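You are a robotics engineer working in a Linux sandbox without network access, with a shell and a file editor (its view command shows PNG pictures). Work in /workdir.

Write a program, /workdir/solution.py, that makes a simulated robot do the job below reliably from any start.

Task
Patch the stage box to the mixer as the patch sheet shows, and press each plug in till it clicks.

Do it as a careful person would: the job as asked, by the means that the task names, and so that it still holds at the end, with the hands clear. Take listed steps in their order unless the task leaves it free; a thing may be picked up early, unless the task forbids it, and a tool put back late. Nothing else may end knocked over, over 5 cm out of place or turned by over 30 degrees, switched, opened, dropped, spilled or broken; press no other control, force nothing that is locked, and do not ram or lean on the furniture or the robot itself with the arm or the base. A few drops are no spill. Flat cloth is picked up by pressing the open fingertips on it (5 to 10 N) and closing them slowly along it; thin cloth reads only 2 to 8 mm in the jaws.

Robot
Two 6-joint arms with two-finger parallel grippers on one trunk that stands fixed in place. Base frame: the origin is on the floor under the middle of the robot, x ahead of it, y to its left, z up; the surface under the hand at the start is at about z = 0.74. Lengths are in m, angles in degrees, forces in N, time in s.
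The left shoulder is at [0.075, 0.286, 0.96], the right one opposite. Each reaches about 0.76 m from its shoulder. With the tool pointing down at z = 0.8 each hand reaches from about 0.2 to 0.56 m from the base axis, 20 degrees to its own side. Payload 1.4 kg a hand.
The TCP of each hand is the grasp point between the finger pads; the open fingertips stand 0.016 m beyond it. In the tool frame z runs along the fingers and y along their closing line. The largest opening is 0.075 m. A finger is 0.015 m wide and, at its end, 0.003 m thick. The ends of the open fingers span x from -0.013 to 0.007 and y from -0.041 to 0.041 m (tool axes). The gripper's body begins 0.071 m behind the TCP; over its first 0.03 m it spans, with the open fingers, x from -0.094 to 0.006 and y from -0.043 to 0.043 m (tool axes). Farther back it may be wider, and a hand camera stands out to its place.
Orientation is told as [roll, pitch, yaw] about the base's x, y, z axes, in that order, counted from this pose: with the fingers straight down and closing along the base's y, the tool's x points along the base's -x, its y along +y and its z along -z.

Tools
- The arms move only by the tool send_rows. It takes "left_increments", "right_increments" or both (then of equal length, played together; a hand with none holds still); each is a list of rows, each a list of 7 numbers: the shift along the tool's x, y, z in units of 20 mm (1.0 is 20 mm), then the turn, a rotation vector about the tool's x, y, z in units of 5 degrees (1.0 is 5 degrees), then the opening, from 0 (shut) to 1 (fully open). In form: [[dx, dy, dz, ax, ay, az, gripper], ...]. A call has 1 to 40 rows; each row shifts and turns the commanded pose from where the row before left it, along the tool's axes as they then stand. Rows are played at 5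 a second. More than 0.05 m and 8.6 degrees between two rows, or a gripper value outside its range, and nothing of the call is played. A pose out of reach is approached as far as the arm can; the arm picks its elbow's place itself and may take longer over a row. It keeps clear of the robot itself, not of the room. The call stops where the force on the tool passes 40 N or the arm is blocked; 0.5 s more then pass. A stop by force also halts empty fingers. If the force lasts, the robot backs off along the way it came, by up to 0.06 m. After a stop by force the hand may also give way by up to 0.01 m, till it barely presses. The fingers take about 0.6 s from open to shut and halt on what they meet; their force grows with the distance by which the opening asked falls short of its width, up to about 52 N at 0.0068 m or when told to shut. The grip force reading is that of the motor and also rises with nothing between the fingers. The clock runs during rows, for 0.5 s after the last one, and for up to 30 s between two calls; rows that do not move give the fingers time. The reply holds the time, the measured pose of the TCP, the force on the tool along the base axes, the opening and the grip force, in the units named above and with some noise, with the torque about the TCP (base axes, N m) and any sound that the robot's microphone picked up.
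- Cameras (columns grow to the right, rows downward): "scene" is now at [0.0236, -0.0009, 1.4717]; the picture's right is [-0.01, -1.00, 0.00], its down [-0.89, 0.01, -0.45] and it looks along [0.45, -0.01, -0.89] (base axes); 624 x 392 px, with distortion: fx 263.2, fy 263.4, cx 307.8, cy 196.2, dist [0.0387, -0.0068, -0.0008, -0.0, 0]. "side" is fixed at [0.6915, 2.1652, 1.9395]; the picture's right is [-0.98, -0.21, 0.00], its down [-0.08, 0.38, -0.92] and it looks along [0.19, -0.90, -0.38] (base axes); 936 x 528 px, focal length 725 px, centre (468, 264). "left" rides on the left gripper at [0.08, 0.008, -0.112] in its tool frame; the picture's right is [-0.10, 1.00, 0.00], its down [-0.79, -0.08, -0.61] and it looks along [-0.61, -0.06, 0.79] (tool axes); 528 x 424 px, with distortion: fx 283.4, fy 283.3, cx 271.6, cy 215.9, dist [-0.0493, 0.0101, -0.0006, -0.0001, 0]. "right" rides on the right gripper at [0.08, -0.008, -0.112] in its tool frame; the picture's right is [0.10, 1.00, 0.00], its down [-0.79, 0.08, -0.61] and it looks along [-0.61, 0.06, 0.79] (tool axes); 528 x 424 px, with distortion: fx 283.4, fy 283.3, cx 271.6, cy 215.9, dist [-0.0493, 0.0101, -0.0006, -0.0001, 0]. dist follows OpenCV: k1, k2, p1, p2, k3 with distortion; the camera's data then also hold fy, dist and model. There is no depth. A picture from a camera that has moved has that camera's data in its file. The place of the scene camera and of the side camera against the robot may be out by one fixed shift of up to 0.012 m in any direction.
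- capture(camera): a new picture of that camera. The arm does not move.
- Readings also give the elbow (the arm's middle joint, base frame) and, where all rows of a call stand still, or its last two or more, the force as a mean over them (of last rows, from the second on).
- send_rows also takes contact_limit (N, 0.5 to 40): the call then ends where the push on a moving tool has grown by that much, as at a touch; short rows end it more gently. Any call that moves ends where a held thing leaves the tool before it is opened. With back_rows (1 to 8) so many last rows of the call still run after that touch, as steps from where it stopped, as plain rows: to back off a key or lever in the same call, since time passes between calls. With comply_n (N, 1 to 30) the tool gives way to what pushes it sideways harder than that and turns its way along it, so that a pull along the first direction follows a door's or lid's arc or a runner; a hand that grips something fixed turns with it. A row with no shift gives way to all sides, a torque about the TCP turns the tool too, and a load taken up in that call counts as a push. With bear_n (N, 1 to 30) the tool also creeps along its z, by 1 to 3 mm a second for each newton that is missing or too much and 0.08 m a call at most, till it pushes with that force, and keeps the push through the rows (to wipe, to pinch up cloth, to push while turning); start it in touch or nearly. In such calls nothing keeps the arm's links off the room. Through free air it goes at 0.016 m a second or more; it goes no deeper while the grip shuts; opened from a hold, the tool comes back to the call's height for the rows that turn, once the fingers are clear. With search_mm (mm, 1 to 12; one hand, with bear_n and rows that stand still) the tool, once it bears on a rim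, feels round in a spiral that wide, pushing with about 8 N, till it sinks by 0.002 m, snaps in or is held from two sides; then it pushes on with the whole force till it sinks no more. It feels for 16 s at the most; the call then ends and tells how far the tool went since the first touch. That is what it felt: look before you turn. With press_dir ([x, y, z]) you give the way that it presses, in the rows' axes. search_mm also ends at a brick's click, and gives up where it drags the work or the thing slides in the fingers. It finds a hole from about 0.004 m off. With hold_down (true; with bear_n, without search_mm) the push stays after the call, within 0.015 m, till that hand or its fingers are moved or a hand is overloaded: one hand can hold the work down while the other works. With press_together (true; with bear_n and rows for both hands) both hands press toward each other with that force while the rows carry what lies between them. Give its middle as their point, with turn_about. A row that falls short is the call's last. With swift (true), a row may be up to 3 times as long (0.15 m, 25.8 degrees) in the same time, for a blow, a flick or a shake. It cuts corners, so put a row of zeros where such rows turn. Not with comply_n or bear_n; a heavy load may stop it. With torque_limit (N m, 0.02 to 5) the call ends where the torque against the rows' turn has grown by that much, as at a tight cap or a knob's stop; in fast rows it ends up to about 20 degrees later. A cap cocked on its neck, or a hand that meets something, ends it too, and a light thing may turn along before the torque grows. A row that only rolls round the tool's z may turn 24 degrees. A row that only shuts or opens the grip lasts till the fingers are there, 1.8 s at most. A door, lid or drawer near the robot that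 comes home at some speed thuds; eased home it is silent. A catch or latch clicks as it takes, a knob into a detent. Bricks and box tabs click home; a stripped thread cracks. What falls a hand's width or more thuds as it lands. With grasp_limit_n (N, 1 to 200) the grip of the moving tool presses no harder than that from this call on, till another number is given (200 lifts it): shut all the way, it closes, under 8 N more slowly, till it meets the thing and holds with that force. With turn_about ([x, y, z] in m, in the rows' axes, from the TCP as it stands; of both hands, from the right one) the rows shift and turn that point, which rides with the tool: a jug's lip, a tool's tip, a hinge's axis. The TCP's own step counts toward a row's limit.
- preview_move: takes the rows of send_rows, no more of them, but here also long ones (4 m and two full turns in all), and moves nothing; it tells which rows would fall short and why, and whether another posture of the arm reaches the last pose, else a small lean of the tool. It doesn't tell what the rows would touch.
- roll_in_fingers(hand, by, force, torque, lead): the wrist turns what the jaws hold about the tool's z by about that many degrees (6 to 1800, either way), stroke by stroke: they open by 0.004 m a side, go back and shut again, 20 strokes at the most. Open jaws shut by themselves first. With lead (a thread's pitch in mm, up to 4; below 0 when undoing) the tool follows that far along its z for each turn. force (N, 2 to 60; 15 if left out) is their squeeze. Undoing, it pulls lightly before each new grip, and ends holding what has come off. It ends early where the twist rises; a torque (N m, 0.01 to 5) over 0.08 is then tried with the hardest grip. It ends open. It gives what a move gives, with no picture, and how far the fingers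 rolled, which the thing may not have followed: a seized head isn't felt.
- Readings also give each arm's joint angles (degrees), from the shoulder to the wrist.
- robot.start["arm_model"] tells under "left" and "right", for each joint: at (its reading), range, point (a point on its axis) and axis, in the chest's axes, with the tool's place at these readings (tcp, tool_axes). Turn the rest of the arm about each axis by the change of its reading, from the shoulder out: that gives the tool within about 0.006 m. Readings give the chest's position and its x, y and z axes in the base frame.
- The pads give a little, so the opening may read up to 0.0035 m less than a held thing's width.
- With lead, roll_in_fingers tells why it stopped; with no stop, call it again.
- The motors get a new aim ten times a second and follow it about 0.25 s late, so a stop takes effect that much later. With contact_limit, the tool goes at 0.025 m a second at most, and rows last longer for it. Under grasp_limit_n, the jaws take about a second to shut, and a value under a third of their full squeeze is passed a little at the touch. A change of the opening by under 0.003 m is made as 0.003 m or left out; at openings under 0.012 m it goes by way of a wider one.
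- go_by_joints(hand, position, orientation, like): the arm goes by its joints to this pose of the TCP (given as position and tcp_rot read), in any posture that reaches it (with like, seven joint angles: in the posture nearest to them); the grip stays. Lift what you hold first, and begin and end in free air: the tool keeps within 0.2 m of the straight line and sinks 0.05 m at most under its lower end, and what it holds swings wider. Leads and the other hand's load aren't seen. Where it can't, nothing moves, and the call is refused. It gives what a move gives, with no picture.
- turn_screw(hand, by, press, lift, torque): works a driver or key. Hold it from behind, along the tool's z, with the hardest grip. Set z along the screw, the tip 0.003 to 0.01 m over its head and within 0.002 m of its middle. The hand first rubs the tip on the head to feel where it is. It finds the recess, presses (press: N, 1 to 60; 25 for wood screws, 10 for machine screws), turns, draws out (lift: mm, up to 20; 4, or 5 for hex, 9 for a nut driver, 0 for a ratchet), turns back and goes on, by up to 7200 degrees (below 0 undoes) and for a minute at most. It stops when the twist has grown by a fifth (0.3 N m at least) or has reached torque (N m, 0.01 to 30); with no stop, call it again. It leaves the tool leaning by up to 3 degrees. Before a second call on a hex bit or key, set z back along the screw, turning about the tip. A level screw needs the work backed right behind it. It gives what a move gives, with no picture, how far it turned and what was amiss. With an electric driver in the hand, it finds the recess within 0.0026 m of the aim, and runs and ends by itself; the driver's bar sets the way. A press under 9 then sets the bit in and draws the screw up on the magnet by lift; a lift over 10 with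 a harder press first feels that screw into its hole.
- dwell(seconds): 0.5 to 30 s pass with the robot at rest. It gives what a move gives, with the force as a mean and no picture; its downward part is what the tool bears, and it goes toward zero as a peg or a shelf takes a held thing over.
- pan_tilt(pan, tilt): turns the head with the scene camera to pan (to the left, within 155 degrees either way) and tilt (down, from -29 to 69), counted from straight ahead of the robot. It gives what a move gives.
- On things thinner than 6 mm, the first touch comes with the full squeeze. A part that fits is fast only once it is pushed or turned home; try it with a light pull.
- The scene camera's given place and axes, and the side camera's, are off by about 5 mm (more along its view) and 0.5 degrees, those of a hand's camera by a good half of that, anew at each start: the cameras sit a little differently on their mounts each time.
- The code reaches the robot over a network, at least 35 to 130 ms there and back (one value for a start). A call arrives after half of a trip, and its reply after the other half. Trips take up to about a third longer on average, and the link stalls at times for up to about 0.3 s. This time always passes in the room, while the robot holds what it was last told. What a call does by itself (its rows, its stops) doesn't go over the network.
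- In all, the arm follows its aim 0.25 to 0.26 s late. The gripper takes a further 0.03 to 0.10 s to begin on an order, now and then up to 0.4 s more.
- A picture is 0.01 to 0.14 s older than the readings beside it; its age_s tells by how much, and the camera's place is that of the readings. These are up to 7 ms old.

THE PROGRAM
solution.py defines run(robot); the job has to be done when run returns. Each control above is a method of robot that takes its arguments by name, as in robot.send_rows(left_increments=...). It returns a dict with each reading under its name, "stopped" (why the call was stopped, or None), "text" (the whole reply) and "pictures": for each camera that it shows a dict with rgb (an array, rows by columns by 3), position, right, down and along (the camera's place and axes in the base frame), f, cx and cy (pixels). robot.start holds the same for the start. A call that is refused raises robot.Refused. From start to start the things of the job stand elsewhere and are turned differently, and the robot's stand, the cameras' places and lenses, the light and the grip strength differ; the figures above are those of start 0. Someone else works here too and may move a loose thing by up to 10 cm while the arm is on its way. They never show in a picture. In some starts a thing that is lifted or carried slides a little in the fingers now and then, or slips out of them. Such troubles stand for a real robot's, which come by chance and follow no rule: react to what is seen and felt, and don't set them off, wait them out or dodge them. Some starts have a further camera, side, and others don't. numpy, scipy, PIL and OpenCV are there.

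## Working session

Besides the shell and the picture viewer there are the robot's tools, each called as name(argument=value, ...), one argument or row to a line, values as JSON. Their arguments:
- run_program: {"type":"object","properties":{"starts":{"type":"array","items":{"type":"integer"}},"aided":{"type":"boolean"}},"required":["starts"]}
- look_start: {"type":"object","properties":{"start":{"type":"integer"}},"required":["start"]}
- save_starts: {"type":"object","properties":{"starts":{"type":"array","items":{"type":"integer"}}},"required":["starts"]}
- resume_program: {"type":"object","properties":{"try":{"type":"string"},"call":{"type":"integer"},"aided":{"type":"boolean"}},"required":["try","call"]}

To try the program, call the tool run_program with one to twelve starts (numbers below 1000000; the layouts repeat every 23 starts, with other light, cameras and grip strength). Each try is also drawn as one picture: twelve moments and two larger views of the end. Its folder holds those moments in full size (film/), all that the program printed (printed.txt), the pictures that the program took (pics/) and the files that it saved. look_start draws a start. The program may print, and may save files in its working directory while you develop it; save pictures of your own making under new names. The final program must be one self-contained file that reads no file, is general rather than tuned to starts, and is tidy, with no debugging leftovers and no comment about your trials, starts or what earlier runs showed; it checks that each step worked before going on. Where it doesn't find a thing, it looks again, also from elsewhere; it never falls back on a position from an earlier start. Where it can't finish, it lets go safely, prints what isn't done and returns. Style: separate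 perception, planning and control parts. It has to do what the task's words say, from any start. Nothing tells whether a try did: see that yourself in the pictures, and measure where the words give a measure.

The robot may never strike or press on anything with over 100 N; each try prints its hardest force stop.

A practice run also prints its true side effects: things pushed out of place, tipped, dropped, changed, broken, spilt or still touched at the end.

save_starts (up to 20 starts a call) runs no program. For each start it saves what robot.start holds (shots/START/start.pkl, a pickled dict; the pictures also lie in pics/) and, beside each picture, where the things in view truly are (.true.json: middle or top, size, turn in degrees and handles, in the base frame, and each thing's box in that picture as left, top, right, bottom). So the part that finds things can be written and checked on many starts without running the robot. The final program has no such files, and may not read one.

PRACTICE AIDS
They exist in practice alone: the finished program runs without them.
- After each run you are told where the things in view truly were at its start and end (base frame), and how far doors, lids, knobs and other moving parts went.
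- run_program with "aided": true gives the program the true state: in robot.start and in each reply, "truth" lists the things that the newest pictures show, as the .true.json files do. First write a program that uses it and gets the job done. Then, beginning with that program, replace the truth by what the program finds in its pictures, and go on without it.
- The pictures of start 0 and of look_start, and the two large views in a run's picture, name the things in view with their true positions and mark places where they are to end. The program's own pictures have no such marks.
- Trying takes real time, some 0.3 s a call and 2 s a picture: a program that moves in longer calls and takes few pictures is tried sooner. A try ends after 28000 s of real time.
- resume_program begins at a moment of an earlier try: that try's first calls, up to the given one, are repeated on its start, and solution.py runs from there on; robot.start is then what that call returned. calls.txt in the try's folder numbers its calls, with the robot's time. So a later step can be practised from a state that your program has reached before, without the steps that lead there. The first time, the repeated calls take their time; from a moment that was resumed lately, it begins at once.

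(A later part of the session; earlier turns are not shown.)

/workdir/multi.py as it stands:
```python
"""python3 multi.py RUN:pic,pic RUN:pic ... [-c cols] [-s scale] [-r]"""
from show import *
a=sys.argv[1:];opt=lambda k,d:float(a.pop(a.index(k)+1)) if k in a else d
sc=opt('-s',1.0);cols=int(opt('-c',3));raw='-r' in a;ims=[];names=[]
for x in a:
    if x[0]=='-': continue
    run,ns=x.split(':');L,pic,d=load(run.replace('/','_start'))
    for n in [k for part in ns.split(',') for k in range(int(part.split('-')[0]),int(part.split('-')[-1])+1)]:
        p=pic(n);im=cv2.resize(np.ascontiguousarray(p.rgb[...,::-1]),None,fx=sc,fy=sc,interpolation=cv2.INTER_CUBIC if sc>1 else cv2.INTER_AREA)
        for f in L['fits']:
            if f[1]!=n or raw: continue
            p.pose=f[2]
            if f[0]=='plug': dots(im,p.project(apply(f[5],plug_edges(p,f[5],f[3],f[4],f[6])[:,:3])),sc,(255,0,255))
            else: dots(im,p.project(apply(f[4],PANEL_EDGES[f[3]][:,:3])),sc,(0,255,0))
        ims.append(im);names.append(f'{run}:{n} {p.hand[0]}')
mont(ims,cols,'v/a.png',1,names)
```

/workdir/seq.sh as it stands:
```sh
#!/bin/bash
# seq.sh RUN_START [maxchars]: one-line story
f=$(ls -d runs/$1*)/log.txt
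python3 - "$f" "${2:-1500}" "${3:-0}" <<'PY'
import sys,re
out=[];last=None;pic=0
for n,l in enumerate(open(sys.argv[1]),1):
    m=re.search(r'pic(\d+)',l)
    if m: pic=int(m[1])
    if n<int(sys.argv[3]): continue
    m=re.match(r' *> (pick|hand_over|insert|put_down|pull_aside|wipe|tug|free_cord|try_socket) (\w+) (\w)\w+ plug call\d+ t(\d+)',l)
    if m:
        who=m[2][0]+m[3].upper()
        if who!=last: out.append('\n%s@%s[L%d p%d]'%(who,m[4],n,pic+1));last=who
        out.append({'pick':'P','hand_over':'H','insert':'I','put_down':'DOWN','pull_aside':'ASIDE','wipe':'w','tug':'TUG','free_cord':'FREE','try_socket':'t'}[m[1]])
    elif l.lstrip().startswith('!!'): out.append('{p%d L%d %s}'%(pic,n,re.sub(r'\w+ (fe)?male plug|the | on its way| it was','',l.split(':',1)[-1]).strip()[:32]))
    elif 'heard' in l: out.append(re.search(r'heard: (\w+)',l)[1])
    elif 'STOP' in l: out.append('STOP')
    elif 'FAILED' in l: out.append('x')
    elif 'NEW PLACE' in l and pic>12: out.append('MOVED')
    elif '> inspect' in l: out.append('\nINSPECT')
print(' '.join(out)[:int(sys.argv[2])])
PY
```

run_program(
  starts=[67,68,69,70,71,72,74,75,76,79,80,85],
)

```text
start 67: the program ran to its end; ended at 1710 s after 1420 calls; force stops 0; side effects: none; picture: runs/034_start67/film.png
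truly, at the start (base frame, m): red lead middle [0.531, -0.392, 0.744]; red female plug middle [0.389, -0.371, 0.75], turned 86.0 degrees; red male plug middle [0.387, -0.421, 0.75], turned -36.0 degrees; blue lead middle [0.474, 0.125, 0.744]; blue female plug middle [0.347, 0.185, 0.75], turned 152.0 degrees; blue male plug middle [0.326, 0.14, 0.75], turned 147.0 degrees; yellow lead middle [0.514, 0.335, 0.745]; yellow female plug middle [0.375, 0.388, 0.75], turned -120.0 degrees; yellow male plug middle [0.374, 0.34, 0.75], turned -72.0 degrees; green lead middle [0.563, -0.303, 0.744]; green female plug middle [0.422, -0.276, 0.75], turned -21.0 degrees; green male plug middle [0.417, -0.327, 0.75], turned -111.0 degrees; orange lead middle [0.494, 0.265, 0.745]; orange female plug middle [0.358, 0.29, 0.75], turned -82.0 degrees; orange male plug middle [0.344, 0.246, 0.75], turned 102.0 degrees; six channel mixer middle [0.372, -0.052, 0.77], turned -96.0 degrees
truly, at the end (base frame, m): red lead middle [0.549, -0.027, 0.835]; red female plug middle [0.558, 0.05, 0.817], turned 0.0 degrees; red male plug middle [0.441, -0.037, 0.816], turned -7.0 degrees; blue lead middle [0.538, 0.103, 0.878]; blue female plug middle [0.558, 0.006, 0.817], turned 1.0 degrees; blue male plug middle [0.451, 0.05, 0.817], turned -5.0 degrees; yellow lead middle [0.534, -0.082, 0.864]; yellow female plug middle [0.558, -0.038, 0.817], turned -1.0 degrees; yellow male plug middle [0.427, -0.168, 0.816], turned -6.0 degrees; green lead middle [0.545, -0.029, 0.917]; green female plug middle [0.558, -0.126, 0.817], turned -2.0 degrees; green male plug middle [0.445, 0.006, 0.816], turned -6.0 degrees; orange lead middle [0.488, -0.155, 0.824]; orange female plug middle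 [0.558, -0.17, 0.817], turned -1.0 degrees; orange male plug middle [0.431, -0.125, 0.816], turned -5.0 degrees; six channel mixer middle [0.372, -0.052, 0.77], turned -96.0 degrees
All leads are patched as the sheet shows.
SEATED 10 bF1

start 68: the program ran to its end; ended at 1714 s after 1434 calls; force stops 0; side effects: none; picture: runs/034_start68/film.png
truly, at the start (base frame, m): red lead middle [0.542, -0.425, 0.744]; red female plug middle [0.436, -0.326, 0.75], turned 52.0 degrees; red male plug middle [0.407, -0.368, 0.75], turned -101.0 degrees; blue lead middle [0.545, 0.265, 0.744]; blue female plug middle [0.408, 0.219, 0.75], turned -57.0 degrees; blue male plug middle [0.43, 0.174, 0.75], turned 101.0 degrees; yellow lead middle [0.517, 0.524, 0.744]; yellow female plug middle [0.386, 0.462, 0.75], turned 108.0 degrees; yellow male plug middle [0.414, 0.421, 0.75], turned -46.0 degrees; green lead middle [0.534, -0.205, 0.744]; green female plug middle [0.389, -0.202, 0.75], turned -76.0 degrees; green male plug middle [0.395, -0.251, 0.75], turned -64.0 degrees; orange lead middle [0.502, 0.389, 0.744]; orange female plug middle [0.362, 0.352, 0.75], turned 97.0 degrees; orange male plug middle [0.382, 0.306, 0.75], turned -57.0 degrees; six channel mixer middle [0.342, -0.018, 0.77], turned -91.0 degrees
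truly, at the end (base frame, m): red lead middle [0.502, 0.043, 0.912]; red female plug middle [0.508, 0.1, 0.817], turned 0.0 degrees; red male plug middle [0.409, 0.003, 0.816], turned 0.0 degrees; blue lead middle [0.485, 0.065, 0.931]; blue female plug middle [0.507, 0.055, 0.818], turned 1.0 degrees; blue male plug middle [0.41, 0.091, 0.817], turned -1.0 degrees; yellow lead middle [0.511, -0.094, 0.893]; yellow female plug middle [0.508, 0.011, 0.817], turned 0.0 degrees; yellow male plug middle [0.406, -0.129, 0.816], turned 1.0 degrees; green lead middle [0.486, 0.022, 0.893]; green female plug middle [0.508, -0.076, 0.817], turned -1.0 degrees; green male plug middle [0.409, 0.047, 0.816], turned 0.0 degrees; orange lead middle [0.453, -0.162, 0.881]; orange female plug middle [0.508, -0.12, 0.817], turned 0.0 degrees; orange male plug middle [0.407, -0.085, 0.817], turned -1.0 degrees
All leads are patched as the sheet shows.
SEATED 10 gM1 rM1

start 69: the program ran to its end; ended at 1678 s after 1403 calls; force stops 0; side effects: none; picture: runs/034_start69/film.png
truly, at the start (base frame, m): red lead middle [0.552, -0.407, 0.744]; red female plug middle [0.408, -0.423, 0.75], turned 101.0 degrees; red male plug middle [0.421, -0.471, 0.75], turned -52.0 degrees; blue lead middle [0.509, 0.07, 0.744]; blue female plug middle [0.367, 0.098, 0.75], turned -86.0 degrees; blue male plug middle [0.365, 0.048, 0.75], turned 72.0 degrees; yellow lead middle [0.391, 0.282, 0.745]; yellow female plug middle [0.259, 0.342, 0.75], turned -106.0 degrees; yellow male plug middle [0.246, 0.293, 0.75], turned -107.0 degrees; green lead middle [0.391, -0.358, 0.744]; green female plug middle [0.254, -0.309, 0.75], turned -94.0 degrees; green male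 plug middle [0.244, -0.358, 0.75], turned -83.0 degrees; orange lead middle [0.431, 0.263, 0.748]; orange female plug middle [0.288, 0.232, 0.75], turned 8.0 degrees; orange male plug middle [0.311, 0.185, 0.75], turned -71.0 degrees; six channel mixer middle [0.329, -0.131, 0.77], turned -87.0 degrees
truly, at the end (base frame, m): red lead middle [0.484, -0.134, 0.869]; red female plug middle [0.507, -0.015, 0.817], turned 3.0 degrees; red male plug middle [0.395, -0.106, 0.816], turned 3.0 degrees; blue lead middle [0.496, -0.039, 0.845]; blue female plug middle [0.51, -0.059, 0.817], turned 4.0 degrees; blue male plug middle [0.39, -0.018, 0.816], turned 3.0 degrees; yellow lead middle [0.467, -0.201, 0.845]; yellow female plug middle [0.513, -0.103, 0.817], turned 3.0 degrees; yellow male plug middle [0.401, -0.238, 0.816], turned 4.0 degrees; green lead middle [0.452, -0.188, 0.871]; green female plug middle [0.519, -0.19, 0.817], turned 4.0 degrees; green male plug middle [0.393, -0.062, 0.816], turned 4.0 degrees; orange lead middle [0.508, -0.189, 0.829]; orange female plug middle [0.521, -0.234, 0.817], turned 5.0 degrees; orange male plug middle [0.399, -0.194, 0.816], turned 3.0 degrees; six channel mixer middle [0.329, -0.131, 0.77], turned -87.0 degrees
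All leads are patched as the sheet shows.
SEATED 10 yM1

start 70: the program ran to its end; ended at 2040 s after 1639 calls; force stops 0; side effects: none; picture: runs/034_start70/film.png
truly, at the start (base frame, m): red lead middle [0.589, -0.496, 0.744]; red female plug middle [0.449, -0.459, 0.75], turned 80.0 degrees; red male plug middle [0.443, -0.509, 0.75], turned -73.0 degrees; blue lead middle [0.533, 0.068, 0.744]; blue female plug middle [0.389, 0.083, 0.75], turned -81.0 degrees; blue male plug middle [0.392, 0.033, 0.75], turned 77.0 degrees; yellow lead middle [0.57, 0.346, 0.744]; yellow female plug middle [0.428, 0.32, 0.75], turned 93.0 degrees; yellow male plug middle [0.444, 0.273, 0.75], turned -61.0 degrees; green lead middle [0.475, -0.419, 0.744]; green female plug middle [0.341, -0.368, 0.75], turned -147.0 degrees; green male plug middle [0.327, -0.416, 0.75], turned 146.0 degrees; orange lead middle [0.565, 0.151, 0.744]; orange female plug middle [0.422, 0.176, 0.75], turned 73.0 degrees; orange male plug middle [0.421, 0.126, 0.75], turned -81.0 degrees; six channel mixer middle [0.425, -0.16, 0.77], turned -90.0 degrees
truly, at the end (base frame, m): red lead middle [0.575, -0.145, 0.854]; red female plug middle [0.604, -0.042, 0.817], turned -2.0 degrees; red male plug middle [0.491, -0.138, 0.816], turned 0.0 degrees; blue lead middle [0.57, -0.053, 0.822]; blue female plug middle [0.602, -0.087, 0.817], turned -1.0 degrees; blue male plug middle [0.492, -0.05, 0.816], turned -1.0 degrees; yellow lead middle [0.543, -0.146, 0.871]; yellow female plug middle [0.601, -0.132, 0.817], turned -2.0 degrees; yellow male plug middle [0.491, -0.271, 0.816], turned 0.0 degrees; green lead middle [0.545, -0.223, 0.871]; green female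 plug middle [0.597, -0.219, 0.817], turned -4.0 degrees; green male plug middle [0.492, -0.094, 0.816], turned 0.0 degrees; orange lead middle [0.569, -0.243, 0.833]; orange female plug middle [0.596, -0.263, 0.817], turned -1.0 degrees; orange male plug middle [0.491, -0.226, 0.817], turned 1.0 degrees; six channel mixer middle [0.425, -0.16, 0.77], turned -90.0 degrees
All leads are patched as the sheet shows.
SEATED 10 rF1

start 71: the program ran to its end; ended at 1687 s after 1385 calls; force stops 1, the hardest at 40 N; side effects: none; picture: runs/034_start71/film.png
truly, at the start (base frame, m): red lead middle [0.467, -0.35, 0.744]; red female plug middle [0.322, -0.355, 0.75], turned 69.0 degrees; red male plug middle [0.332, -0.404, 0.75], turned 95.0 degrees; blue lead middle [0.482, 0.205, 0.744]; blue female plug middle [0.339, 0.225, 0.75], turned 99.0 degrees; blue male plug middle [0.339, 0.175, 0.75], turned 76.0 degrees; yellow lead middle [0.399, 0.381, 0.744]; yellow female plug middle [0.261, 0.424, 0.75], turned 65.0 degrees; yellow male plug middle [0.253, 0.374, 0.75], turned -89.0 degrees; green lead middle [0.525, -0.319, 0.745]; green female plug middle [0.418, -0.223, 0.75], turned -124.0 degrees; green male plug middle [0.39, -0.26, 0.75], turned -70.0 degrees; orange lead middle [0.366, 0.262, 0.745]; orange female plug middle [0.253, 0.252, 0.75], turned -44.0 degrees; orange male plug middle [0.237, 0.204, 0.75], turned -105.0 degrees; six channel mixer middle [0.339, -0.008, 0.77], turned -92.0 degrees
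truly, at the end (base frame, m): red lead middle [0.521, 0.037, 0.845]; red female plug middle [0.508, 0.1, 0.817], turned -1.0 degrees; red male plug middle [0.406, 0.011, 0.816], turned -2.0 degrees; blue lead middle [0.494, 0.078, 0.844]; blue female plug middle [0.508, 0.056, 0.817], turned -3.0 degrees; blue male plug middle [0.41, 0.099, 0.816], turned -3.0 degrees; yellow lead middle [0.461, -0.045, 0.945]; yellow female plug middle [0.508, 0.012, 0.817], turned 0.0 degrees; yellow male plug middle [0.402, -0.12, 0.817], turned -5.0 degrees; green lead middle [0.518, 0.02, 0.89]; green female plug middle [0.508, -0.076, 0.817], turned -1.0 degrees; green male plug middle [0.408, 0.055, 0.816], turned -2.0 degrees; orange lead middle [0.516, -0.051, 0.863]; orange female plug middle [0.508, -0.12, 0.817], turned 1.0 degrees; orange male plug middle [0.403, -0.077, 0.816], turned -2.0 degrees
All leads are patched as the sheet shows.
SEATED 10 bF1 bM1

start 72: the program ran to its end; ended at 1527 s after 1305 calls; force stops 0; side effects: none; picture: runs/034_start72/film.png
truly, at the start (base frame, m): red lead middle [0.448, -0.426, 0.744]; red female plug middle [0.312, -0.378, 0.75], turned 75.0 degrees; red male plug middle [0.302, -0.427, 0.75], turned -77.0 degrees; blue lead middle [0.57, 0.145, 0.744]; blue female plug middle [0.427, 0.173, 0.75], turned -86.0 degrees; blue male plug middle [0.425, 0.123, 0.75], turned 72.0 degrees; yellow lead middle [0.525, 0.449, 0.745]; yellow female plug middle [0.393, 0.387, 0.75], turned -54.0 degrees; yellow male plug middle [0.422, 0.345, 0.75], turned 25.0 degrees; green lead middle [0.578, -0.361, 0.744]; green female plug middle [0.467, -0.269, 0.75], turned -114.0 degrees; green male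 plug middle [0.441, -0.311, 0.75], turned -103.0 degrees; orange lead middle [0.438, 0.342, 0.744]; orange female plug middle [0.309, 0.276, 0.75], turned 127.0 degrees; orange male plug middle [0.337, 0.235, 0.75], turned 133.0 degrees; six channel mixer middle [0.394, -0.057, 0.77], turned -90.0 degrees
truly, at the end (base frame, m): red lead middle [0.557, -0.048, 0.891]; red female plug middle [0.568, 0.071, 0.817], turned -1.0 degrees; red male plug middle [0.46, -0.034, 0.816], turned 3.0 degrees; blue lead middle [0.553, 0.023, 0.846]; blue female plug middle [0.568, 0.027, 0.817], turned 1.0 degrees; blue male plug middle [0.459, 0.054, 0.816], turned 0.0 degrees; yellow lead middle [0.577, -0.113, 0.894]; yellow female plug middle [0.568, -0.017, 0.817], turned 0.0 degrees; yellow male plug middle [0.461, -0.166, 0.816], turned 2.0 degrees; green lead middle [0.51, -0.117, 0.887]; green female plug middle [0.569, -0.105, 0.817], turned -2.0 degrees; green male plug middle [0.46, 0.01, 0.816], turned 0.0 degrees; orange lead middle [0.567, -0.091, 0.848]; orange female plug middle [0.569, -0.149, 0.817], turned 1.0 degrees; orange male plug middle [0.46, -0.122, 0.816], turned 2.0 degrees; six channel mixer middle [0.394, -0.057, 0.77], turned -90.0 degrees
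All leads are patched as the sheet shows.
SEATED 10

start 74: the program ran to its end; ended at 1836 s after 1432 calls; force stops 0; side effects: none; picture: runs/034_start74/film.png
truly, at the start (base frame, m): red lead middle [0.453, -0.503, 0.744]; red female plug middle [0.309, -0.493, 0.75], turned 85.0 degrees; red male plug middle [0.312, -0.543, 0.75], turned -63.0 degrees; blue lead middle [0.541, 0.019, 0.744]; blue female plug middle [0.41, 0.074, 0.75], turned 79.0 degrees; blue male plug middle [0.393, 0.027, 0.75], turned 128.0 degrees; yellow lead middle [0.415, 0.373, 0.744]; yellow female plug middle [0.283, 0.316, 0.75], turned 106.0 degrees; yellow male plug middle [0.309, 0.273, 0.75], turned -48.0 degrees; green lead middle [0.571, -0.388, 0.744]; green female plug middle [0.472, -0.355, 0.75], turned 66.0 degrees; green male plug middle [0.452, -0.401, 0.75], turned -101.0 degrees; orange lead middle [0.467, 0.099, 0.744]; orange female plug middle [0.341, 0.161, 0.75], turned 124.0 degrees; orange male plug middle [0.319, 0.116, 0.75], turned -118.0 degrees; six channel mixer middle [0.392, -0.153, 0.77], turned -89.0 degrees
truly, at the end (base frame, m): red lead middle [0.515, -0.08, 0.849]; red female plug middle [0.558, -0.05, 0.817], turned -1.0 degrees; red male plug middle [0.458, -0.131, 0.816], turned 1.0 degrees; blue lead middle [0.531, -0.044, 0.83]; blue female plug middle [0.559, -0.094, 0.818], turned 1.0 degrees; blue male plug middle [0.457, -0.043, 0.816], turned 1.0 degrees; yellow lead middle [0.514, -0.156, 0.884]; yellow female plug middle [0.558, -0.138, 0.817], turned 2.0 degrees; yellow male plug middle [0.459, -0.262, 0.816], turned 2.0 degrees; green lead middle [0.549, -0.122, 0.885]; green female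 plug middle [0.558, -0.226, 0.817], turned -2.0 degrees; green male plug middle [0.457, -0.087, 0.816], turned 1.0 degrees; orange lead middle [0.558, -0.187, 0.855]; orange female plug middle [0.558, -0.269, 0.817], turned 2.0 degrees; orange male plug middle [0.459, -0.218, 0.816], turned 1.0 degrees; six channel mixer middle [0.392, -0.153, 0.77], turned -89.0 degrees
All leads are patched as the sheet shows.
SEATED 10 rM2

start 75: the program ran to its end; ended at 1999 s after 1677 calls; force stops 0; side effects: none; picture: runs/034_start75/film.png
truly, at the start (base frame, m): red lead middle [0.508, -0.355, 0.744]; red female plug middle [0.365, -0.377, 0.75], turned 103.0 degrees; red male plug middle [0.38, -0.425, 0.75], turned -49.0 degrees; blue lead middle [0.444, 0.155, 0.744]; blue female plug middle [0.302, 0.182, 0.75], turned -86.0 degrees; blue male plug middle [0.3, 0.132, 0.75], turned 72.0 degrees; yellow lead middle [0.478, 0.451, 0.744]; yellow female plug middle [0.344, 0.397, 0.75], turned 104.0 degrees; yellow male plug middle [0.369, 0.354, 0.75], turned -50.0 degrees; green lead middle [0.417, -0.307, 0.744]; green female plug middle [0.292, -0.271, 0.75], turned 74.0 degrees; green male plug middle [0.269, -0.315, 0.75], turned -140.0 degrees; orange lead middle [0.432, 0.257, 0.744]; orange female plug middle [0.291, 0.292, 0.75], turned 68.0 degrees; orange male plug middle [0.286, 0.242, 0.75], turned -86.0 degrees; six channel mixer middle [0.33, -0.058, 0.77], turned -88.0 degrees
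truly, at the end (base frame, m): red lead middle [0.451, 0.054, 0.823]; red female plug middle [0.508, 0.05, 0.817], turned 1.0 degrees; red male plug middle [0.396, -0.034, 0.816], turned 3.0 degrees; blue lead middle [0.465, 0.026, 0.841]; blue female plug middle [0.508, 0.006, 0.817], turned 1.0 degrees; blue male plug middle [0.393, 0.054, 0.816], turned 1.0 degrees; yellow lead middle [0.494, -0.143, 0.881]; yellow female plug middle [0.507, -0.039, 0.817], turned 1.0 degrees; yellow male plug middle [0.399, -0.166, 0.816], turned 3.0 degrees; green lead middle [0.514, -0.025, 0.877]; green female plug middle [0.508, -0.126, 0.817], turned 0.0 degrees; green male plug middle [0.395, 0.009, 0.817], turned 2.0 degrees; orange lead middle [0.516, -0.106, 0.864]; orange female plug middle [0.508, -0.171, 0.817], turned 2.0 degrees; orange male plug middle [0.398, -0.122, 0.816], turned 2.0 degrees; six channel mixer middle [0.33, -0.058, 0.77], turned -88.0 degrees
All leads are patched as the sheet shows.
SEATED 10 oF3 oM3 bM1

start 76: the program ran to its end; ended at 1493 s after 1266 calls; force stops 0; side effects: none; picture: runs/034_start76/film.png
truly, at the start (base frame, m): red lead middle [0.586, -0.505, 0.744]; red female plug middle [0.456, -0.442, 0.75], turned 78.0 degrees; red male plug middle [0.441, -0.49, 0.75], turned -87.0 degrees; blue lead middle [0.561, 0.015, 0.744]; blue female plug middle [0.419, 0.042, 0.75], turned -87.0 degrees; blue male plug middle [0.416, -0.008, 0.75], turned 72.0 degrees; yellow lead middle [0.446, 0.349, 0.744]; yellow female plug middle [0.303, 0.324, 0.75], turned 92.0 degrees; yellow male plug middle [0.319, 0.277, 0.75], turned -62.0 degrees; green lead middle [0.474, -0.405, 0.744]; green female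 plug middle [0.348, -0.399, 0.75], turned 86.0 degrees; green male plug middle [0.333, -0.446, 0.75], turned -108.0 degrees; orange lead middle [0.485, 0.087, 0.744]; orange female plug middle [0.369, 0.153, 0.75], turned 69.0 degrees; orange male plug middle [0.339, 0.113, 0.75], turned -140.0 degrees; six channel mixer middle [0.385, -0.177, 0.77], turned -89.0 degrees
truly, at the end (base frame, m): red lead middle [0.579, -0.155, 0.869]; red female plug middle [0.577, -0.063, 0.817], turned -2.0 degrees; red male plug middle [0.451, -0.154, 0.816], turned 2.0 degrees; blue lead middle [0.547, -0.085, 0.84]; blue female plug middle [0.576, -0.107, 0.817], turned 3.0 degrees; blue male plug middle [0.45, -0.066, 0.816], turned 0.0 degrees; yellow lead middle [0.551, -0.179, 0.878]; yellow female plug middle [0.576, -0.151, 0.817], turned -1.0 degrees; yellow male plug middle [0.452, -0.286, 0.816], turned 1.0 degrees; green lead middle [0.572, -0.135, 0.889]; green female plug middle [0.575, -0.239, 0.817], turned -2.0 degrees; green male plug middle [0.451, -0.11, 0.816], turned 1.0 degrees; orange lead middle [0.562, -0.211, 0.869]; orange female plug middle [0.574, -0.283, 0.817], turned 0.0 degrees; orange male plug middle [0.452, -0.242, 0.816], turned 0.0 degrees; six channel mixer middle [0.385, -0.177, 0.77], turned -89.0 degrees
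All leads are patched as the sheet shows.
SEATED 10

start 79: the program ran to its end; ended at 1485 s after 1265 calls; force stops 0; side effects: none; picture: runs/034_start79/film.png
truly, at the start (base frame, m): red lead middle [0.592, -0.473, 0.744]; red female plug middle [0.448, -0.472, 0.75], turned 94.0 degrees; red male plug middle [0.455, -0.522, 0.75], turned -58.0 degrees; blue lead middle [0.491, 0.094, 0.744]; blue female plug middle [0.347, 0.079, 0.75], turned -69.0 degrees; blue male plug middle [0.359, 0.031, 0.75], turned 89.0 degrees; yellow lead middle [0.498, 0.295, 0.744]; yellow female plug middle [0.354, 0.285, 0.75], turned 86.0 degrees; yellow male plug middle [0.364, 0.236, 0.75], turned -68.0 degrees; green lead middle [0.504, -0.391, 0.744]; green female plug middle [0.361, -0.368, 0.75], turned -84.0 degrees; green male plug middle [0.36, -0.418, 0.75], turned -73.0 degrees; orange lead middle [0.528, 0.196, 0.744]; orange female plug middle [0.384, 0.183, 0.75], turned 87.0 degrees; orange male plug middle [0.395, 0.135, 0.75], turned -67.0 degrees; six channel mixer middle [0.368, -0.156, 0.77], turned -91.0 degrees
truly, at the end (base frame, m): red lead middle [0.543, -0.153, 0.893]; red female plug middle [0.538, -0.048, 0.817], turned 0.0 degrees; red male plug middle [0.435, -0.135, 0.816], turned -1.0 degrees; blue lead middle [0.529, -0.07, 0.847]; blue female plug middle [0.538, -0.092, 0.817], turned 0.0 degrees; blue male plug middle [0.438, -0.048, 0.817], turned -1.0 degrees; yellow lead middle [0.544, -0.233, 0.895]; yellow female plug middle [0.537, -0.136, 0.817], turned 0.0 degrees; yellow male plug middle [0.433, -0.267, 0.817], turned 0.0 degrees; green lead middle [0.548, -0.135, 0.889]; green female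 plug middle [0.536, -0.224, 0.817], turned -1.0 degrees; green male plug middle [0.435, -0.091, 0.816], turned -1.0 degrees; orange lead middle [0.54, -0.192, 0.859]; orange female plug middle [0.536, -0.268, 0.817], turned -1.0 degrees; orange male plug middle [0.433, -0.223, 0.817], turned 0.0 degrees; six channel mixer middle [0.368, -0.156, 0.77], turned -91.0 degrees
All leads are patched as the sheet shows.
SEATED 10

start 80: the program ran to its end; ended at 1803 s after 1420 calls; force stops 0; side effects: none; picture: runs/034_start80/film.png
truly, at the start (base frame, m): red lead middle [0.495, -0.366, 0.745]; red female plug middle [0.352, -0.38, 0.75], turned 20.0 degrees; red male plug middle [0.362, -0.429, 0.75], turned -75.0 degrees; blue lead middle [0.458, 0.128, 0.744]; blue female plug middle [0.329, 0.186, 0.75], turned -171.0 degrees; blue male plug middle [0.311, 0.14, 0.75], turned 127.0 degrees; yellow lead middle [0.568, 0.398, 0.744]; yellow female plug middle [0.424, 0.386, 0.75], turned 102.0 degrees; yellow male plug middle [0.435, 0.337, 0.75], turned 14.0 degrees; green lead middle [0.427, -0.321, 0.744]; green female plug middle [0.312, -0.234, 0.75], turned -116.0 degrees; green male plug middle [0.286, -0.278, 0.75], turned -70.0 degrees; orange lead middle [0.427, 0.32, 0.744]; orange female plug middle [0.283, 0.307, 0.75], turned -79.0 degrees; orange male plug middle [0.295, 0.258, 0.75], turned -71.0 degrees; six channel mixer middle [0.379, -0.046, 0.77], turned -92.0 degrees
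truly, at the end (base frame, m): red lead middle [0.541, -0.018, 0.86]; red female plug middle [0.558, 0.05, 0.817], turned 0.0 degrees; red male plug middle [0.446, -0.026, 0.816], turned -2.0 degrees; blue lead middle [0.528, 0.049, 0.816]; blue female plug middle [0.56, 0.006, 0.817], turned 0.0 degrees; blue male plug middle [0.448, 0.062, 0.816], turned 0.0 degrees; yellow lead middle [0.534, -0.061, 0.858]; yellow female plug middle [0.558, -0.038, 0.817], turned 2.0 degrees; yellow male plug middle [0.442, -0.158, 0.818], turned 2.0 degrees; green lead middle [0.558, -0.021, 0.89]; green female plug middle [0.558, -0.126, 0.817], turned -2.0 degrees; green male plug middle [0.448, 0.018, 0.816], turned -2.0 degrees; orange lead middle [0.483, -0.168, 0.822]; orange female plug middle [0.558, -0.17, 0.817], turned -1.0 degrees; orange male plug middle [0.443, -0.114, 0.816], turned 1.0 degrees
All leads are patched as the sheet shows.
SEATED 10

start 85: the program ran to its end; ended at 2301 s after 1821 calls; force stops 0; side effects: patch green lead female is still touched; picture: runs/034_start85/film.png
truly, at the start (base frame, m): red lead middle [0.405, -0.38, 0.744]; red female plug middle [0.287, -0.296, 0.75], turned 59.0 degrees; red male plug middle [0.264, -0.341, 0.75], turned -93.0 degrees; blue lead middle [0.477, 0.262, 0.744]; blue female plug middle [0.344, 0.291, 0.75], turned 91.0 degrees; blue male plug middle [0.343, 0.241, 0.75], turned -82.0 degrees; yellow lead middle [0.437, 0.424, 0.745]; yellow female plug middle [0.308, 0.488, 0.75], turned -102.0 degrees; yellow male plug middle [0.291, 0.442, 0.75], turned -86.0 degrees; green lead middle [0.415, -0.276, 0.744]; green female plug middle [0.307, -0.18, 0.75], turned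 -116.0 degrees; green male plug middle [0.279, -0.221, 0.75], turned -105.0 degrees; orange lead middle [0.312, 0.38, 0.744]; orange female plug middle [0.181, 0.319, 0.75], turned 150.0 degrees; orange male plug middle [0.208, 0.277, 0.75], turned -69.0 degrees; six channel mixer middle [0.27, 0.049, 0.77], turned -91.0 degrees
truly, at the end (base frame, m): red lead middle [0.387, 0.061, 0.903]; red female plug middle [0.458, -0.025, 0.817], turned -29.0 degrees; red male plug middle [0.336, 0.069, 0.816], turned -1.0 degrees; blue lead middle [0.392, 0.071, 0.853]; blue female plug middle [0.436, -0.061, 0.82], turned -28.0 degrees; blue male plug middle [0.338, 0.158, 0.817], turned 2.0 degrees; yellow lead middle [0.443, -0.103, 0.832]; yellow female plug middle [0.416, -0.102, 0.818], turned -28.0 degrees; yellow male plug middle [0.334, -0.063, 0.816], turned -1.0 degrees; green lead middle [0.421, 0.0, 0.867]; green female plug middle [0.392, -0.17, 0.812], turned -10.0 degrees; green male plug middle [0.336, 0.113, 0.816], turned 0.0 degrees; orange lead middle [0.402, -0.118, 0.821]; orange female plug middle [0.349, -0.216, 0.82], turned -28.0 degrees; orange male plug middle [0.334, -0.019, 0.816], turned 1.0 degrees; stage box middle [0.391, -0.114, 0.766], turned -119.0 degrees
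TIME UP
SEATED 5 gF10 gM6 bF1
```

```bash
cd /workdir; ./seq.sh 034_start85 5000; grep -n "FAILED\|NEW PLACE\|pop\|^!!\|^> insp" runs/034_start85/log.txt | cut -c1-190 | head -40
```

```text
gF@139[L38 p20] P H I t snap 
bF@255[L104 p35] P H STOP x {p39 L125 left arm was held up} P H H I t snap 
oF@447[L198 p58] P I t snap 
oM@547[L252 p68] P H I t snap 
yF@671[L309 p82] P ASIDE P H I t t snap 
rF@877[L419 p106] P H H I t snap 
rM@1061[L492 p124] P H I t snap 
yM@1178[L553 p139] P H I t snap 
bM@1290[L610 p154] P H I t snap 
gM@1516[L673 p172] P H H {p180 L700 right hand cannot reach its plac} H H x {p186 L720 right arm was held up} FREE x H x {p186 L727 right arm was held up} FREE TUG DOWN pop x {p186 L735 right arm was held up} FREE H {p187 L743 left hand cannot reach its place} H x x x x x x x x {p190 L767 right arm was held up} x x thud H I t snap 
INSPECT MOVED MOVED {p213 L876 not home in its socket} {p213 L877 not home in its socket} {p213 L878 not home in its socket} {p213 L879 not home in its socket} {p213 L880 not home in its socket} 
gF@2111[L881 p214] P DOWN x {p224 L914 right arm was held up} FREE DOWN x {p224 L919 right arm was held up} FREE TUG DOWN x {p224 L925 right arm was held up} FREE DOWN x {p224 L931 right arm was held up} FREE DOWN x {p224 L936 right arm was held up} FREE TUG DOWN x {p224 L942 right arm was held up} FREE x DOWN x {p224 L949 right arm was held up} FREE DOWN x {p224 L954 right arm was held up} FREE TUG DOWN x {p224 L960 right arm was held up} FREE DOWN x {p224 L966 right arm was held up} FREE DOWN {p224 L970 !! TIME UP} {p224 L971 !! SEATED 5 gF10 gM6 bF1}
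2: add_sight pic1 left stage box s0.99 [445.7  28.6 800.2] NEW PLACE
3: add_sight pic2 left mixer s0.99 [322.7  44.7 791.9] NEW PLACE
124: follow FAILED lag [-0.6  0.4  0.7 -0.   0.   0.1] left miss [134.3  96.9  82.7 -10.7  17.3 -40.5] goal [310.7 162.5 953.3] q [ 32.4 -13.1 123.9  38.4  90.  -13. ] now [  3.5   7.2 133.8
125:!! blue female plug: the left arm was held up on its way
700:!! green male plug: the right hand cannot reach its place
719: follow FAILED lag [  0.3   6.5 -19.7  -1.5   0.8  -0.3] right miss [  28.3  -17.6   72.2   -2.8    3.8 -102.4] goal [ 483.8 -118.7 1004.3] q [-0.3 32.2 94.8 35.5 17.8 99.8] now [11.2 30
720:!! green male plug: the right arm was held up on its way
723:  follow FAILED lag [ -2.5   7.2 -37.1  -3.4   2.6  -0.3] right miss [ 22.4 -49.7   7.3   1.2   0.9   0.7] goal [ 468.9  -21.8 1071.3] q [13.4 28.7 78.9 22.7 21.8 31.2] now [12.9 30.8 86
726: follow FAILED lag [  5.   -4.2 -18.8  -2.    0.1  -1.1] right miss [-19.4 -21.3 -33.4  -3.6  -3.  -31.4] goal [ 460.8   60.1 1035.2] q [22.1 40.5 72.4 29.5 25.7 92.9] now [17.8 36.7 79.
727:!! green male plug: the right arm was held up on its way
733: #1401 right {} t1742 F [-1.5 -0.7 -0.2] w 0.0185   ['heard: pop']
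734: follow FAILED lag [-1.6 17.8 31.6  3.5  7.4 -2.2] right miss [  99.4  103.4 -183.9  -49.3   -3.6   14.4] goal [ 349.7 -173.1  820. ] q [ 7.8 39.5 97.5 58.3 61.7  3.2] now [ -7.8  13.5 1
735:!! green male plug: the right arm was held up on its way
743:!! green male plug: the left hand cannot reach its place
753: follow FAILED lag [-12.7  11.2  10.6   3.4   0.6   3.4] right miss [ 7.5  4.3 32.  -0.8  1.6 -0.8] goal [ 405.4 -115.4 1012.3] q [  0.6  15.6 116.3  20.4  19.9  80.8] now [  5.8  16.4 1
754: follow FAILED lag [-29.2  26.1   3.8   4.5   4.9   6.7] right miss [-134.9  306.6   18.1  -65.4   29.3   53.1] goal [ 270. -400. 1020.] q [-25.7  -6.7 101.6  78.8  84.5 -23.2] now [  4.
756: follow FAILED lag [-21.9  20.8   3.6   4.1   3.7   4.9] right miss [-106.1  288.3    3.4  -62.4   27.2   48.3] goal [ 270. -400. 1020.] q [-25.7  -6.7 101.6  78.8  84.5 -23.2] now [  2.
758: follow FAILED lag [-16.4  17.7   4.7   3.1   2.8   3.8] right miss [-82.5 271.5   1.6 -67.3  25.6  37.3] goal [ 270. -400. 1020.] q [-25.7  -6.7 101.6  78.8  84.5 -23.2] now [ -0.9   9.
760: follow FAILED lag [-11.1  18.2   7.6   2.7   0.9   3.3] right miss [-52.8 245.5  18.3 -57.3  35.5  29.3] goal [ 270. -400. 1020.] q [-25.7  -6.7 101.6  78.8  84.5 -23.2] now [-2.8 22.2 
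762: follow FAILED lag [-10.6  15.1   3.1   1.9   1.8   2.4] right miss [-61.2 256.9   5.6 -63.6  31.5  36.3] goal [ 270. -400. 1020.] q [-25.7  -6.7 101.6  78.8  84.5 -23.2] now [ -2.9  14.
764: follow FAILED lag [-12.1  14.3   4.9   2.7   1.6   3. ] right miss [-84.1 274.7  13.4 -66.1  26.6  40.2] goal [ 270. -400. 1020.] q [-25.7  -6.7 101.6  78.8  84.5 -23.2] now [ -0.3   9.
766:  follow FAILED lag [ 5.6  9.2 16.6  4.  -5.6  1.8] right miss [ 14.    4.3   1.   -0.6   4.5 -14.5] goal [ 323.4 -129.4 1040.9] q [ -0.4  -4.5 123.6  56.4  29.1 106.6] now [  0.3  -2.  
767:!! green male plug: the right arm was held up on its way
769: follow FAILED lag [-4.  15.   8.   3.8  0.4  1.9] right miss [11.2  1.4 37.8  0.2  3.3 -2.2] goal [ 327.2 -167.2 1073.5] q [ -9.5   2.3 112.4  76.8  24.6  73.7] now [ -1.4  -0.8 119.1  
770: follow FAILED lag [-10.9  15.8  10.9   4.1   0.5   3.2] right miss [-60.3 267.7 -39.2 -53.5  45.8  70.4] goal [ 270. -400. 1020.] q [-25.7  -6.7 101.6  78.8  84.5 -23.2] now [ -2.   -1.
818:> inspect () call1647 t2033 cpu147
847:  add_sight pic207 right stage box s0.69 [630.1  88.6 752.5] NEW PLACE
868:  add_sight pic212 left stage box s0.69 [602.1 123.6 779.4] NEW PLACE
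913: follow FAILED lag [20.1 -3.4  4.3 -0.9 -4.4 -1. ] right miss [  7.1 -30.3  -5.   -0.6   5.4  21.8] goal [ 387.8 -193.5  801.7] q [ 14.7  19.  127.3  22.2  70.7 -82. ] now [ 14.3  26.5 1
914:!! green female plug: the right arm was held up on its way
918: follow FAILED lag [11.3 10.7 21.1  2.9 -3.1 -0.9] right miss [-41.   26.4 -71.    2.6  -2.7  -2.6] goal [ 341.8 -200.6  800.8] q [  8.2  33.5 107.7  54.8  58.  -67.4] now [  8.3  23.3 1
919:!! green female plug: the right arm was held up on its way
924: follow FAILED lag [33.6  0.   6.   1.9 -9.1 -0.9] right miss [ -18.2  -24.4 -116.3    9.6   -3.2   -8.3] goal [ 313.5 -196.4  799.3] q [  8.3  36.6 107.1  60.7  55.1 -66.1] now [ -0.2  
925:!! green female plug: the right arm was held up on its way
930: follow FAILED lag [34.1 -7.1 15.6 -0.9 -7.5 -1.3] right miss [-30.1 -58.5 -50.9  23.3   7.1 -23.1] goal [ 315.9 -194.7  802. ] q [  3.9  21.2 128.8  34.   47.3 -63.6] now [  6.3   7.7 1
931:!! green female plug: the right arm was held up on its way
935: follow FAILED lag [38.3 -7.8 18.  -2.6 -9.1 -1.1] right miss [ -29.9 -106.5  -19.6    5.5   11.9  -13. ] goal [ 281.8 -197.1  802.6] q [  5.2   0.5 157.8   2.3  49.4 -59.5] now [  6.5  
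936:!! green female plug: the right arm was held up on its way
941: follow FAILED lag [ 46.1  -5.4  19.8  -1.6 -10.5  -0.9] right miss [   4.9 -104.2  -30.1   10.1    3.8    4.6] goal [ 284.3 -199.   802.9] q [ 11.5   0.5 152.5  13.7  58.3 -75.5] now [ 
942:!! green female plug: the right arm was held up on its way
```

View /workdir/runs/034_start85/film.png

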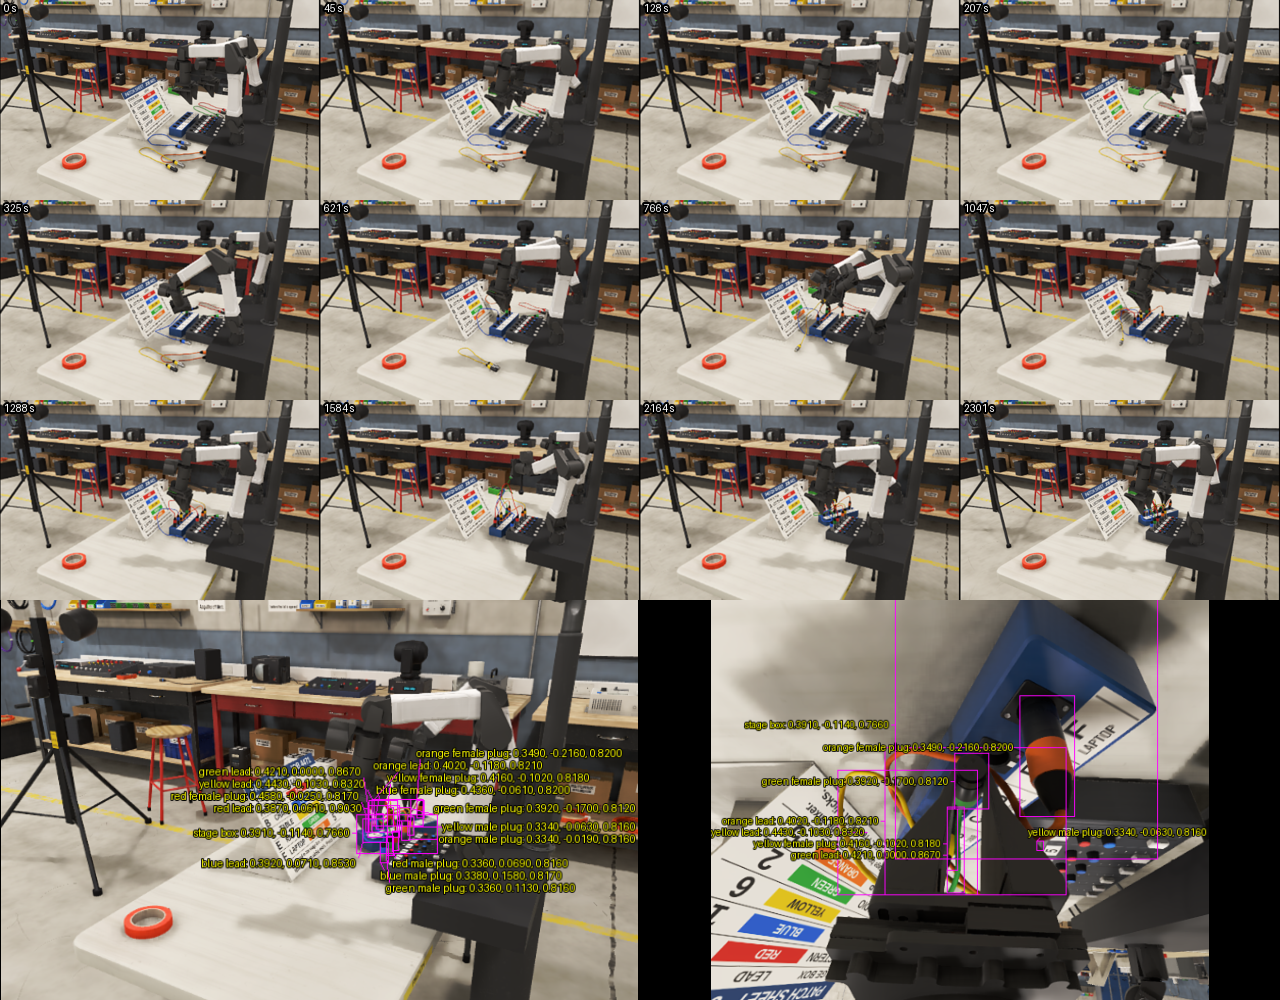

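```bash
cd /workdir && sed -n 673,775p runs/034_start85/log.txt | grep -v "settle\|FAILED" | cut -c1-150; sed -n 112,126p runs/034_start85/log.txt | cut -c1-330; python3 multi.py 034/85:172,176,177,178,180,183,184,186,187,188,190,191 -s 0.7 -c 4
```

```text
> pick green male plug call1228 t1516 cpu123
 > locate green male plug call1228 t1516 cpu123
   found green male fr0.76 s0.91 n71 sc3.4 st1 [ 267.9 -218.9  748.6] [0.9 0.4 0. ]
  scan pic172 gm[ 289 -211  749]
  pic172 mixer share 0.44 n17/39 [-0.4 -2.4 -3.6 -1.3 -0.   0.2]
  pic172 stage box share 0.48 n20/40 [ 2.3 -0.9 -3.3 -0.5  2.2  1.1]
 picks ['5.1 right R37 b85 f-56 o38', '5.1 right R37 b72 f-56 o38']
 pic173 right fit green male share 0.97 n70 sc3.5 fr0.71 st1 [ 0.5 -2.3  1.8 -1.8 -1.   2. ] 
 pic174 right fit green male share 0.88 n72 sc3.6 fr0.74 st1 [-1.1  2.2 -0.1  1.4  0.6 -2.1] 
 pic175 right fit green male share 0.81 n54 sc3.2 fr0.77 st1 [-0.2 -0.1 -1.   0.1  0.9 -0.1] 
 study_grasp right R37 b86 f-56 w18.2
> hand_over green male plug call1244 t1536 cpu127
 next_hand_over N7 b-140 f90 at [ 396.   47. 1103.] gap 9
 pic176 right fit green male share 0.94 n62 sc3.4 fr0.58 st1 [-0.1  0.3 -0.2 -0.3 -0.5 -1.8] 
 study_grasp right R37 b85 f-54 w18.2
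 pic177 left fit green male share 0.89 n42 sc3.4 fr0.66 st0 [ 4.   2.7 -0.5  2.2  0.9  1.9] 
 pic178 left fit green male share 0.86 n41 sc3.4 fr0.66 st0 [ -0.6  -0.1  -0.    0.    0.1 -10. ] 
 pic179 left fit green male share 0.94 n45 sc3.5 fr0.55 st0 [ 0.5 -0.9 -0.2 -0.2  0.5 -9.4] 
 study_grasp left N6 b-140 f110 w18.5
> hand_over green male plug call1280 t1581 cpu129
 next_hand_over R32 b19 f0 at [ 423.  -69. 1025.] gap 8
 pic180 left fit green male share 0.75 n37 sc3.6 fr0.47 st1 [   0.4   -0.5    0.1    1.1   -1.8 -168.6] 
 study_grasp left N6 b-141 f-82 w18.5
!! green male plug: the right hand cannot reach its place
> recover green male plug call1292 t1598 cpu130
> hand_over green male plug call1292 t1598 cpu130
 next_hand_over R32 b19 f0 at [331. 174. 973.] gap 8
 follow lag [ 8.6 -1.5  4.4] F [ 6.8 -2.9  0.5]
 pic181 left fit green male share 0.94 n40 sc3.7 fr0.72 st0 [ 0.1 -0.1 -0.1 -0.2 -0.2 -8.5] 
 study_grasp left N6 b-141 f-73 w18.5
 pic182 right fit green male share 0.76 n33 sc3.4 fr0.39 st1 [-0.4  3.2  2.4  0.3 -2.7 89.1] 
 next_hand_over R32 b19 f15 at [ 436.  168. 1075.] gap 4
 pic183 left fit green male share 0.92 n45 sc3.4 fr0.48 st0 [-0.1 -0.   0.1  0.3  0.1  7.8] 
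 study_grasp left N6 b-141 f-170 w18.5
 pic184 right fit green male share 0.90 n42 sc3.7 fr0.44 st0 [-6.4 -0.  -1.1  1.1  2.   8.1] 
 pic185 right fit green male share 0.91 n42 sc3.7 fr0.44 st0 [ 0.5 -0.1  0.8  0.  -0.1  5.1] 
 pic186 right fit green male share 0.92 n31 sc3.8 fr0.77 st0 [ 0.2 -0.5  0.8 -0.2  0.7  0. ] 
 study_grasp right R31 b19 f-104 w18.5
> hand_over green male plug call1363 t1690 cpu133
 next_hand_over N6 b-100 f-30 at [ 485.  -80. 1004.] gap 7
!! green male plug: the right arm was held up on its way
> recover green male plug call1381 t1716 cpu135
 > free_cord green male plug call1381 t1716 cpu135
> hand_over green male plug call1385 t1720 cpu135
 next_hand_over N7 b-140 f-60 at [ 449.   97. 1031.] gap 5
!! green male plug: the right arm was held up on its way
> recover green male plug call1391 t1730 cpu136
 > free_cord green male plug call1391 t1730 cpu136
  > tug green male plug call1391 t1730 cpu136
   follow lag [ 34.2  23.  -39.9] F [11.7  1.4 -6.8]
> put_down green male plug call1400 t1740 cpu136
 #1401 right {} t1742 F [-1.5 -0.7 -0.2] w 0.0185   ['heard: pop']
!! green male plug: the right arm was held up on its way
> recover green male plug call1403 t1744 cpu136
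 > free_cord green male plug call1403 t1744 cpu136
  > give_way ('right',) call1403 t1744 cpu136
> hand_over green male plug call1412 t1753 cpu137
 next_hand_over N6 b-100 f30 at [461. -41. 980.] gap 7
 pic187 right fit green male share 0.89 n28 sc3.2 fr0.78 st0 [ 1.9  4.7  0.2  7.6 -3.3 -0. ] 
 study_grasp right R32 b27 f-107 w18.5
!! green male plug: the left hand cannot reach its place
> recover green male plug call1432 t1781 cpu138
> hand_over green male plug call1432 t1781 cpu138
 next_hand_over N7 b-140 f-60 at [406. -30. 998.] gap 7
 pic188 right fit green male share 0.75 n27 sc2.0 fr0.55 st0 [-0.3  0.1  0.   0.3  0.9 -0. ] 
 study_grasp right R32 b27 f-105 w18.5
 pic189 left fit green male share 0.95 n49 sc3.1 fr0.53 st1 [  1.5  -0.9  -2.6   2.2   0.2 -16.1] 
 pic190 left fit green male share 0.93 n47 sc3.1 fr0.50 st1 [ 0.2  0.1 -0.1 -0.1  0.1  0.4] 
 > give_way ('right',) call1475 t1844 cpu141
 > give_way ('right',) call1483 t1852 cpu141
 > give_way ('right',) call1492 t1862 cpu141
 > give_way ('right',) call1500 t1871 cpu142
 > give_way ('right',) call1507 t1878 cpu142
 > give_way ('right',) call1513 t1884 cpu142
!! green male plug: the right arm was held up on its way
> recover green male plug call1525 t1897 cpu143
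 > give_way ('right',) call1533 t1906 cpu143
  follow lag [ 2.7 -4.6 -9.6] F [-1.1  0.2 -1.7]
 #1550 right {} t1923 F [ 0.5  0.1 -0.6] w 0.0317   ['heard: thud']
> hand_over green male plug call1553 t1926 cpu143
 next_hand_over R32 b19 f0 at [448. 140. 988.] gap 7
  > find_panel_again ('stage box',) call177 t260 cpu42
   add_sight pic36 left stage box s0.99 [444.1  54.7 792.3] 
 picks ['2.7 left N8 b102 f0 o38', '2.7 left N8 b102 f-13 o38']
 pic37 left fit blue female share 0.99 n89 sc3.9 fr0.31 st1 [-0.  -0.2  0.6 -0.6  0.2  0.3] 
 settle [ 1.5 -0.1 -0.4  0.1 -0.   0. ]
 pic38 left fit blue female share 0.99 n89 sc3.8 fr0.31 st1 [ 0.1 -0.6 -0.5  0.1  0.   0.1] 
 settle [-0.8  0.  -0.5  0.1 -0.1  0.1]
 pic39 left fit blue female share 0.99 n61 sc2.9 fr0.22 st1 [-0.7 -0.1 -0.7  0.4  3.8 -0.4] 
 study_grasp left N10 b106 f-0 w18.2
> hand_over blue female plug call191 t283 cpu46
 next_hand_over R36 b45 f30 at [307. 166. 942.] gap 4
 #192 left {} t285 F [ 0.2 -0.8  0.1] w 0.0 STOP stopped in row 1 (left hand): the held thing left the tool; the commanded pose is now the measured one ['stopped in row 1 (left hand): the held thing left the tool; the commanded pose is now the measured one']
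 follow FAILED lag [-0.6  0.4  0.7 -0.   0.   0.1] left miss [134.3  96.9  82.7 -10.7  17.3 -40.5] goal [310.7 162.5 953.3] q [ 32.4 -13.1 123.9  38.4  90.  -13. ] now [  3.5   7.2 133.8  24.9  91.3   0.6]
!! blue female plug: the left arm was held up on its way
> recover blue female plug call192 t285 cpu47
```

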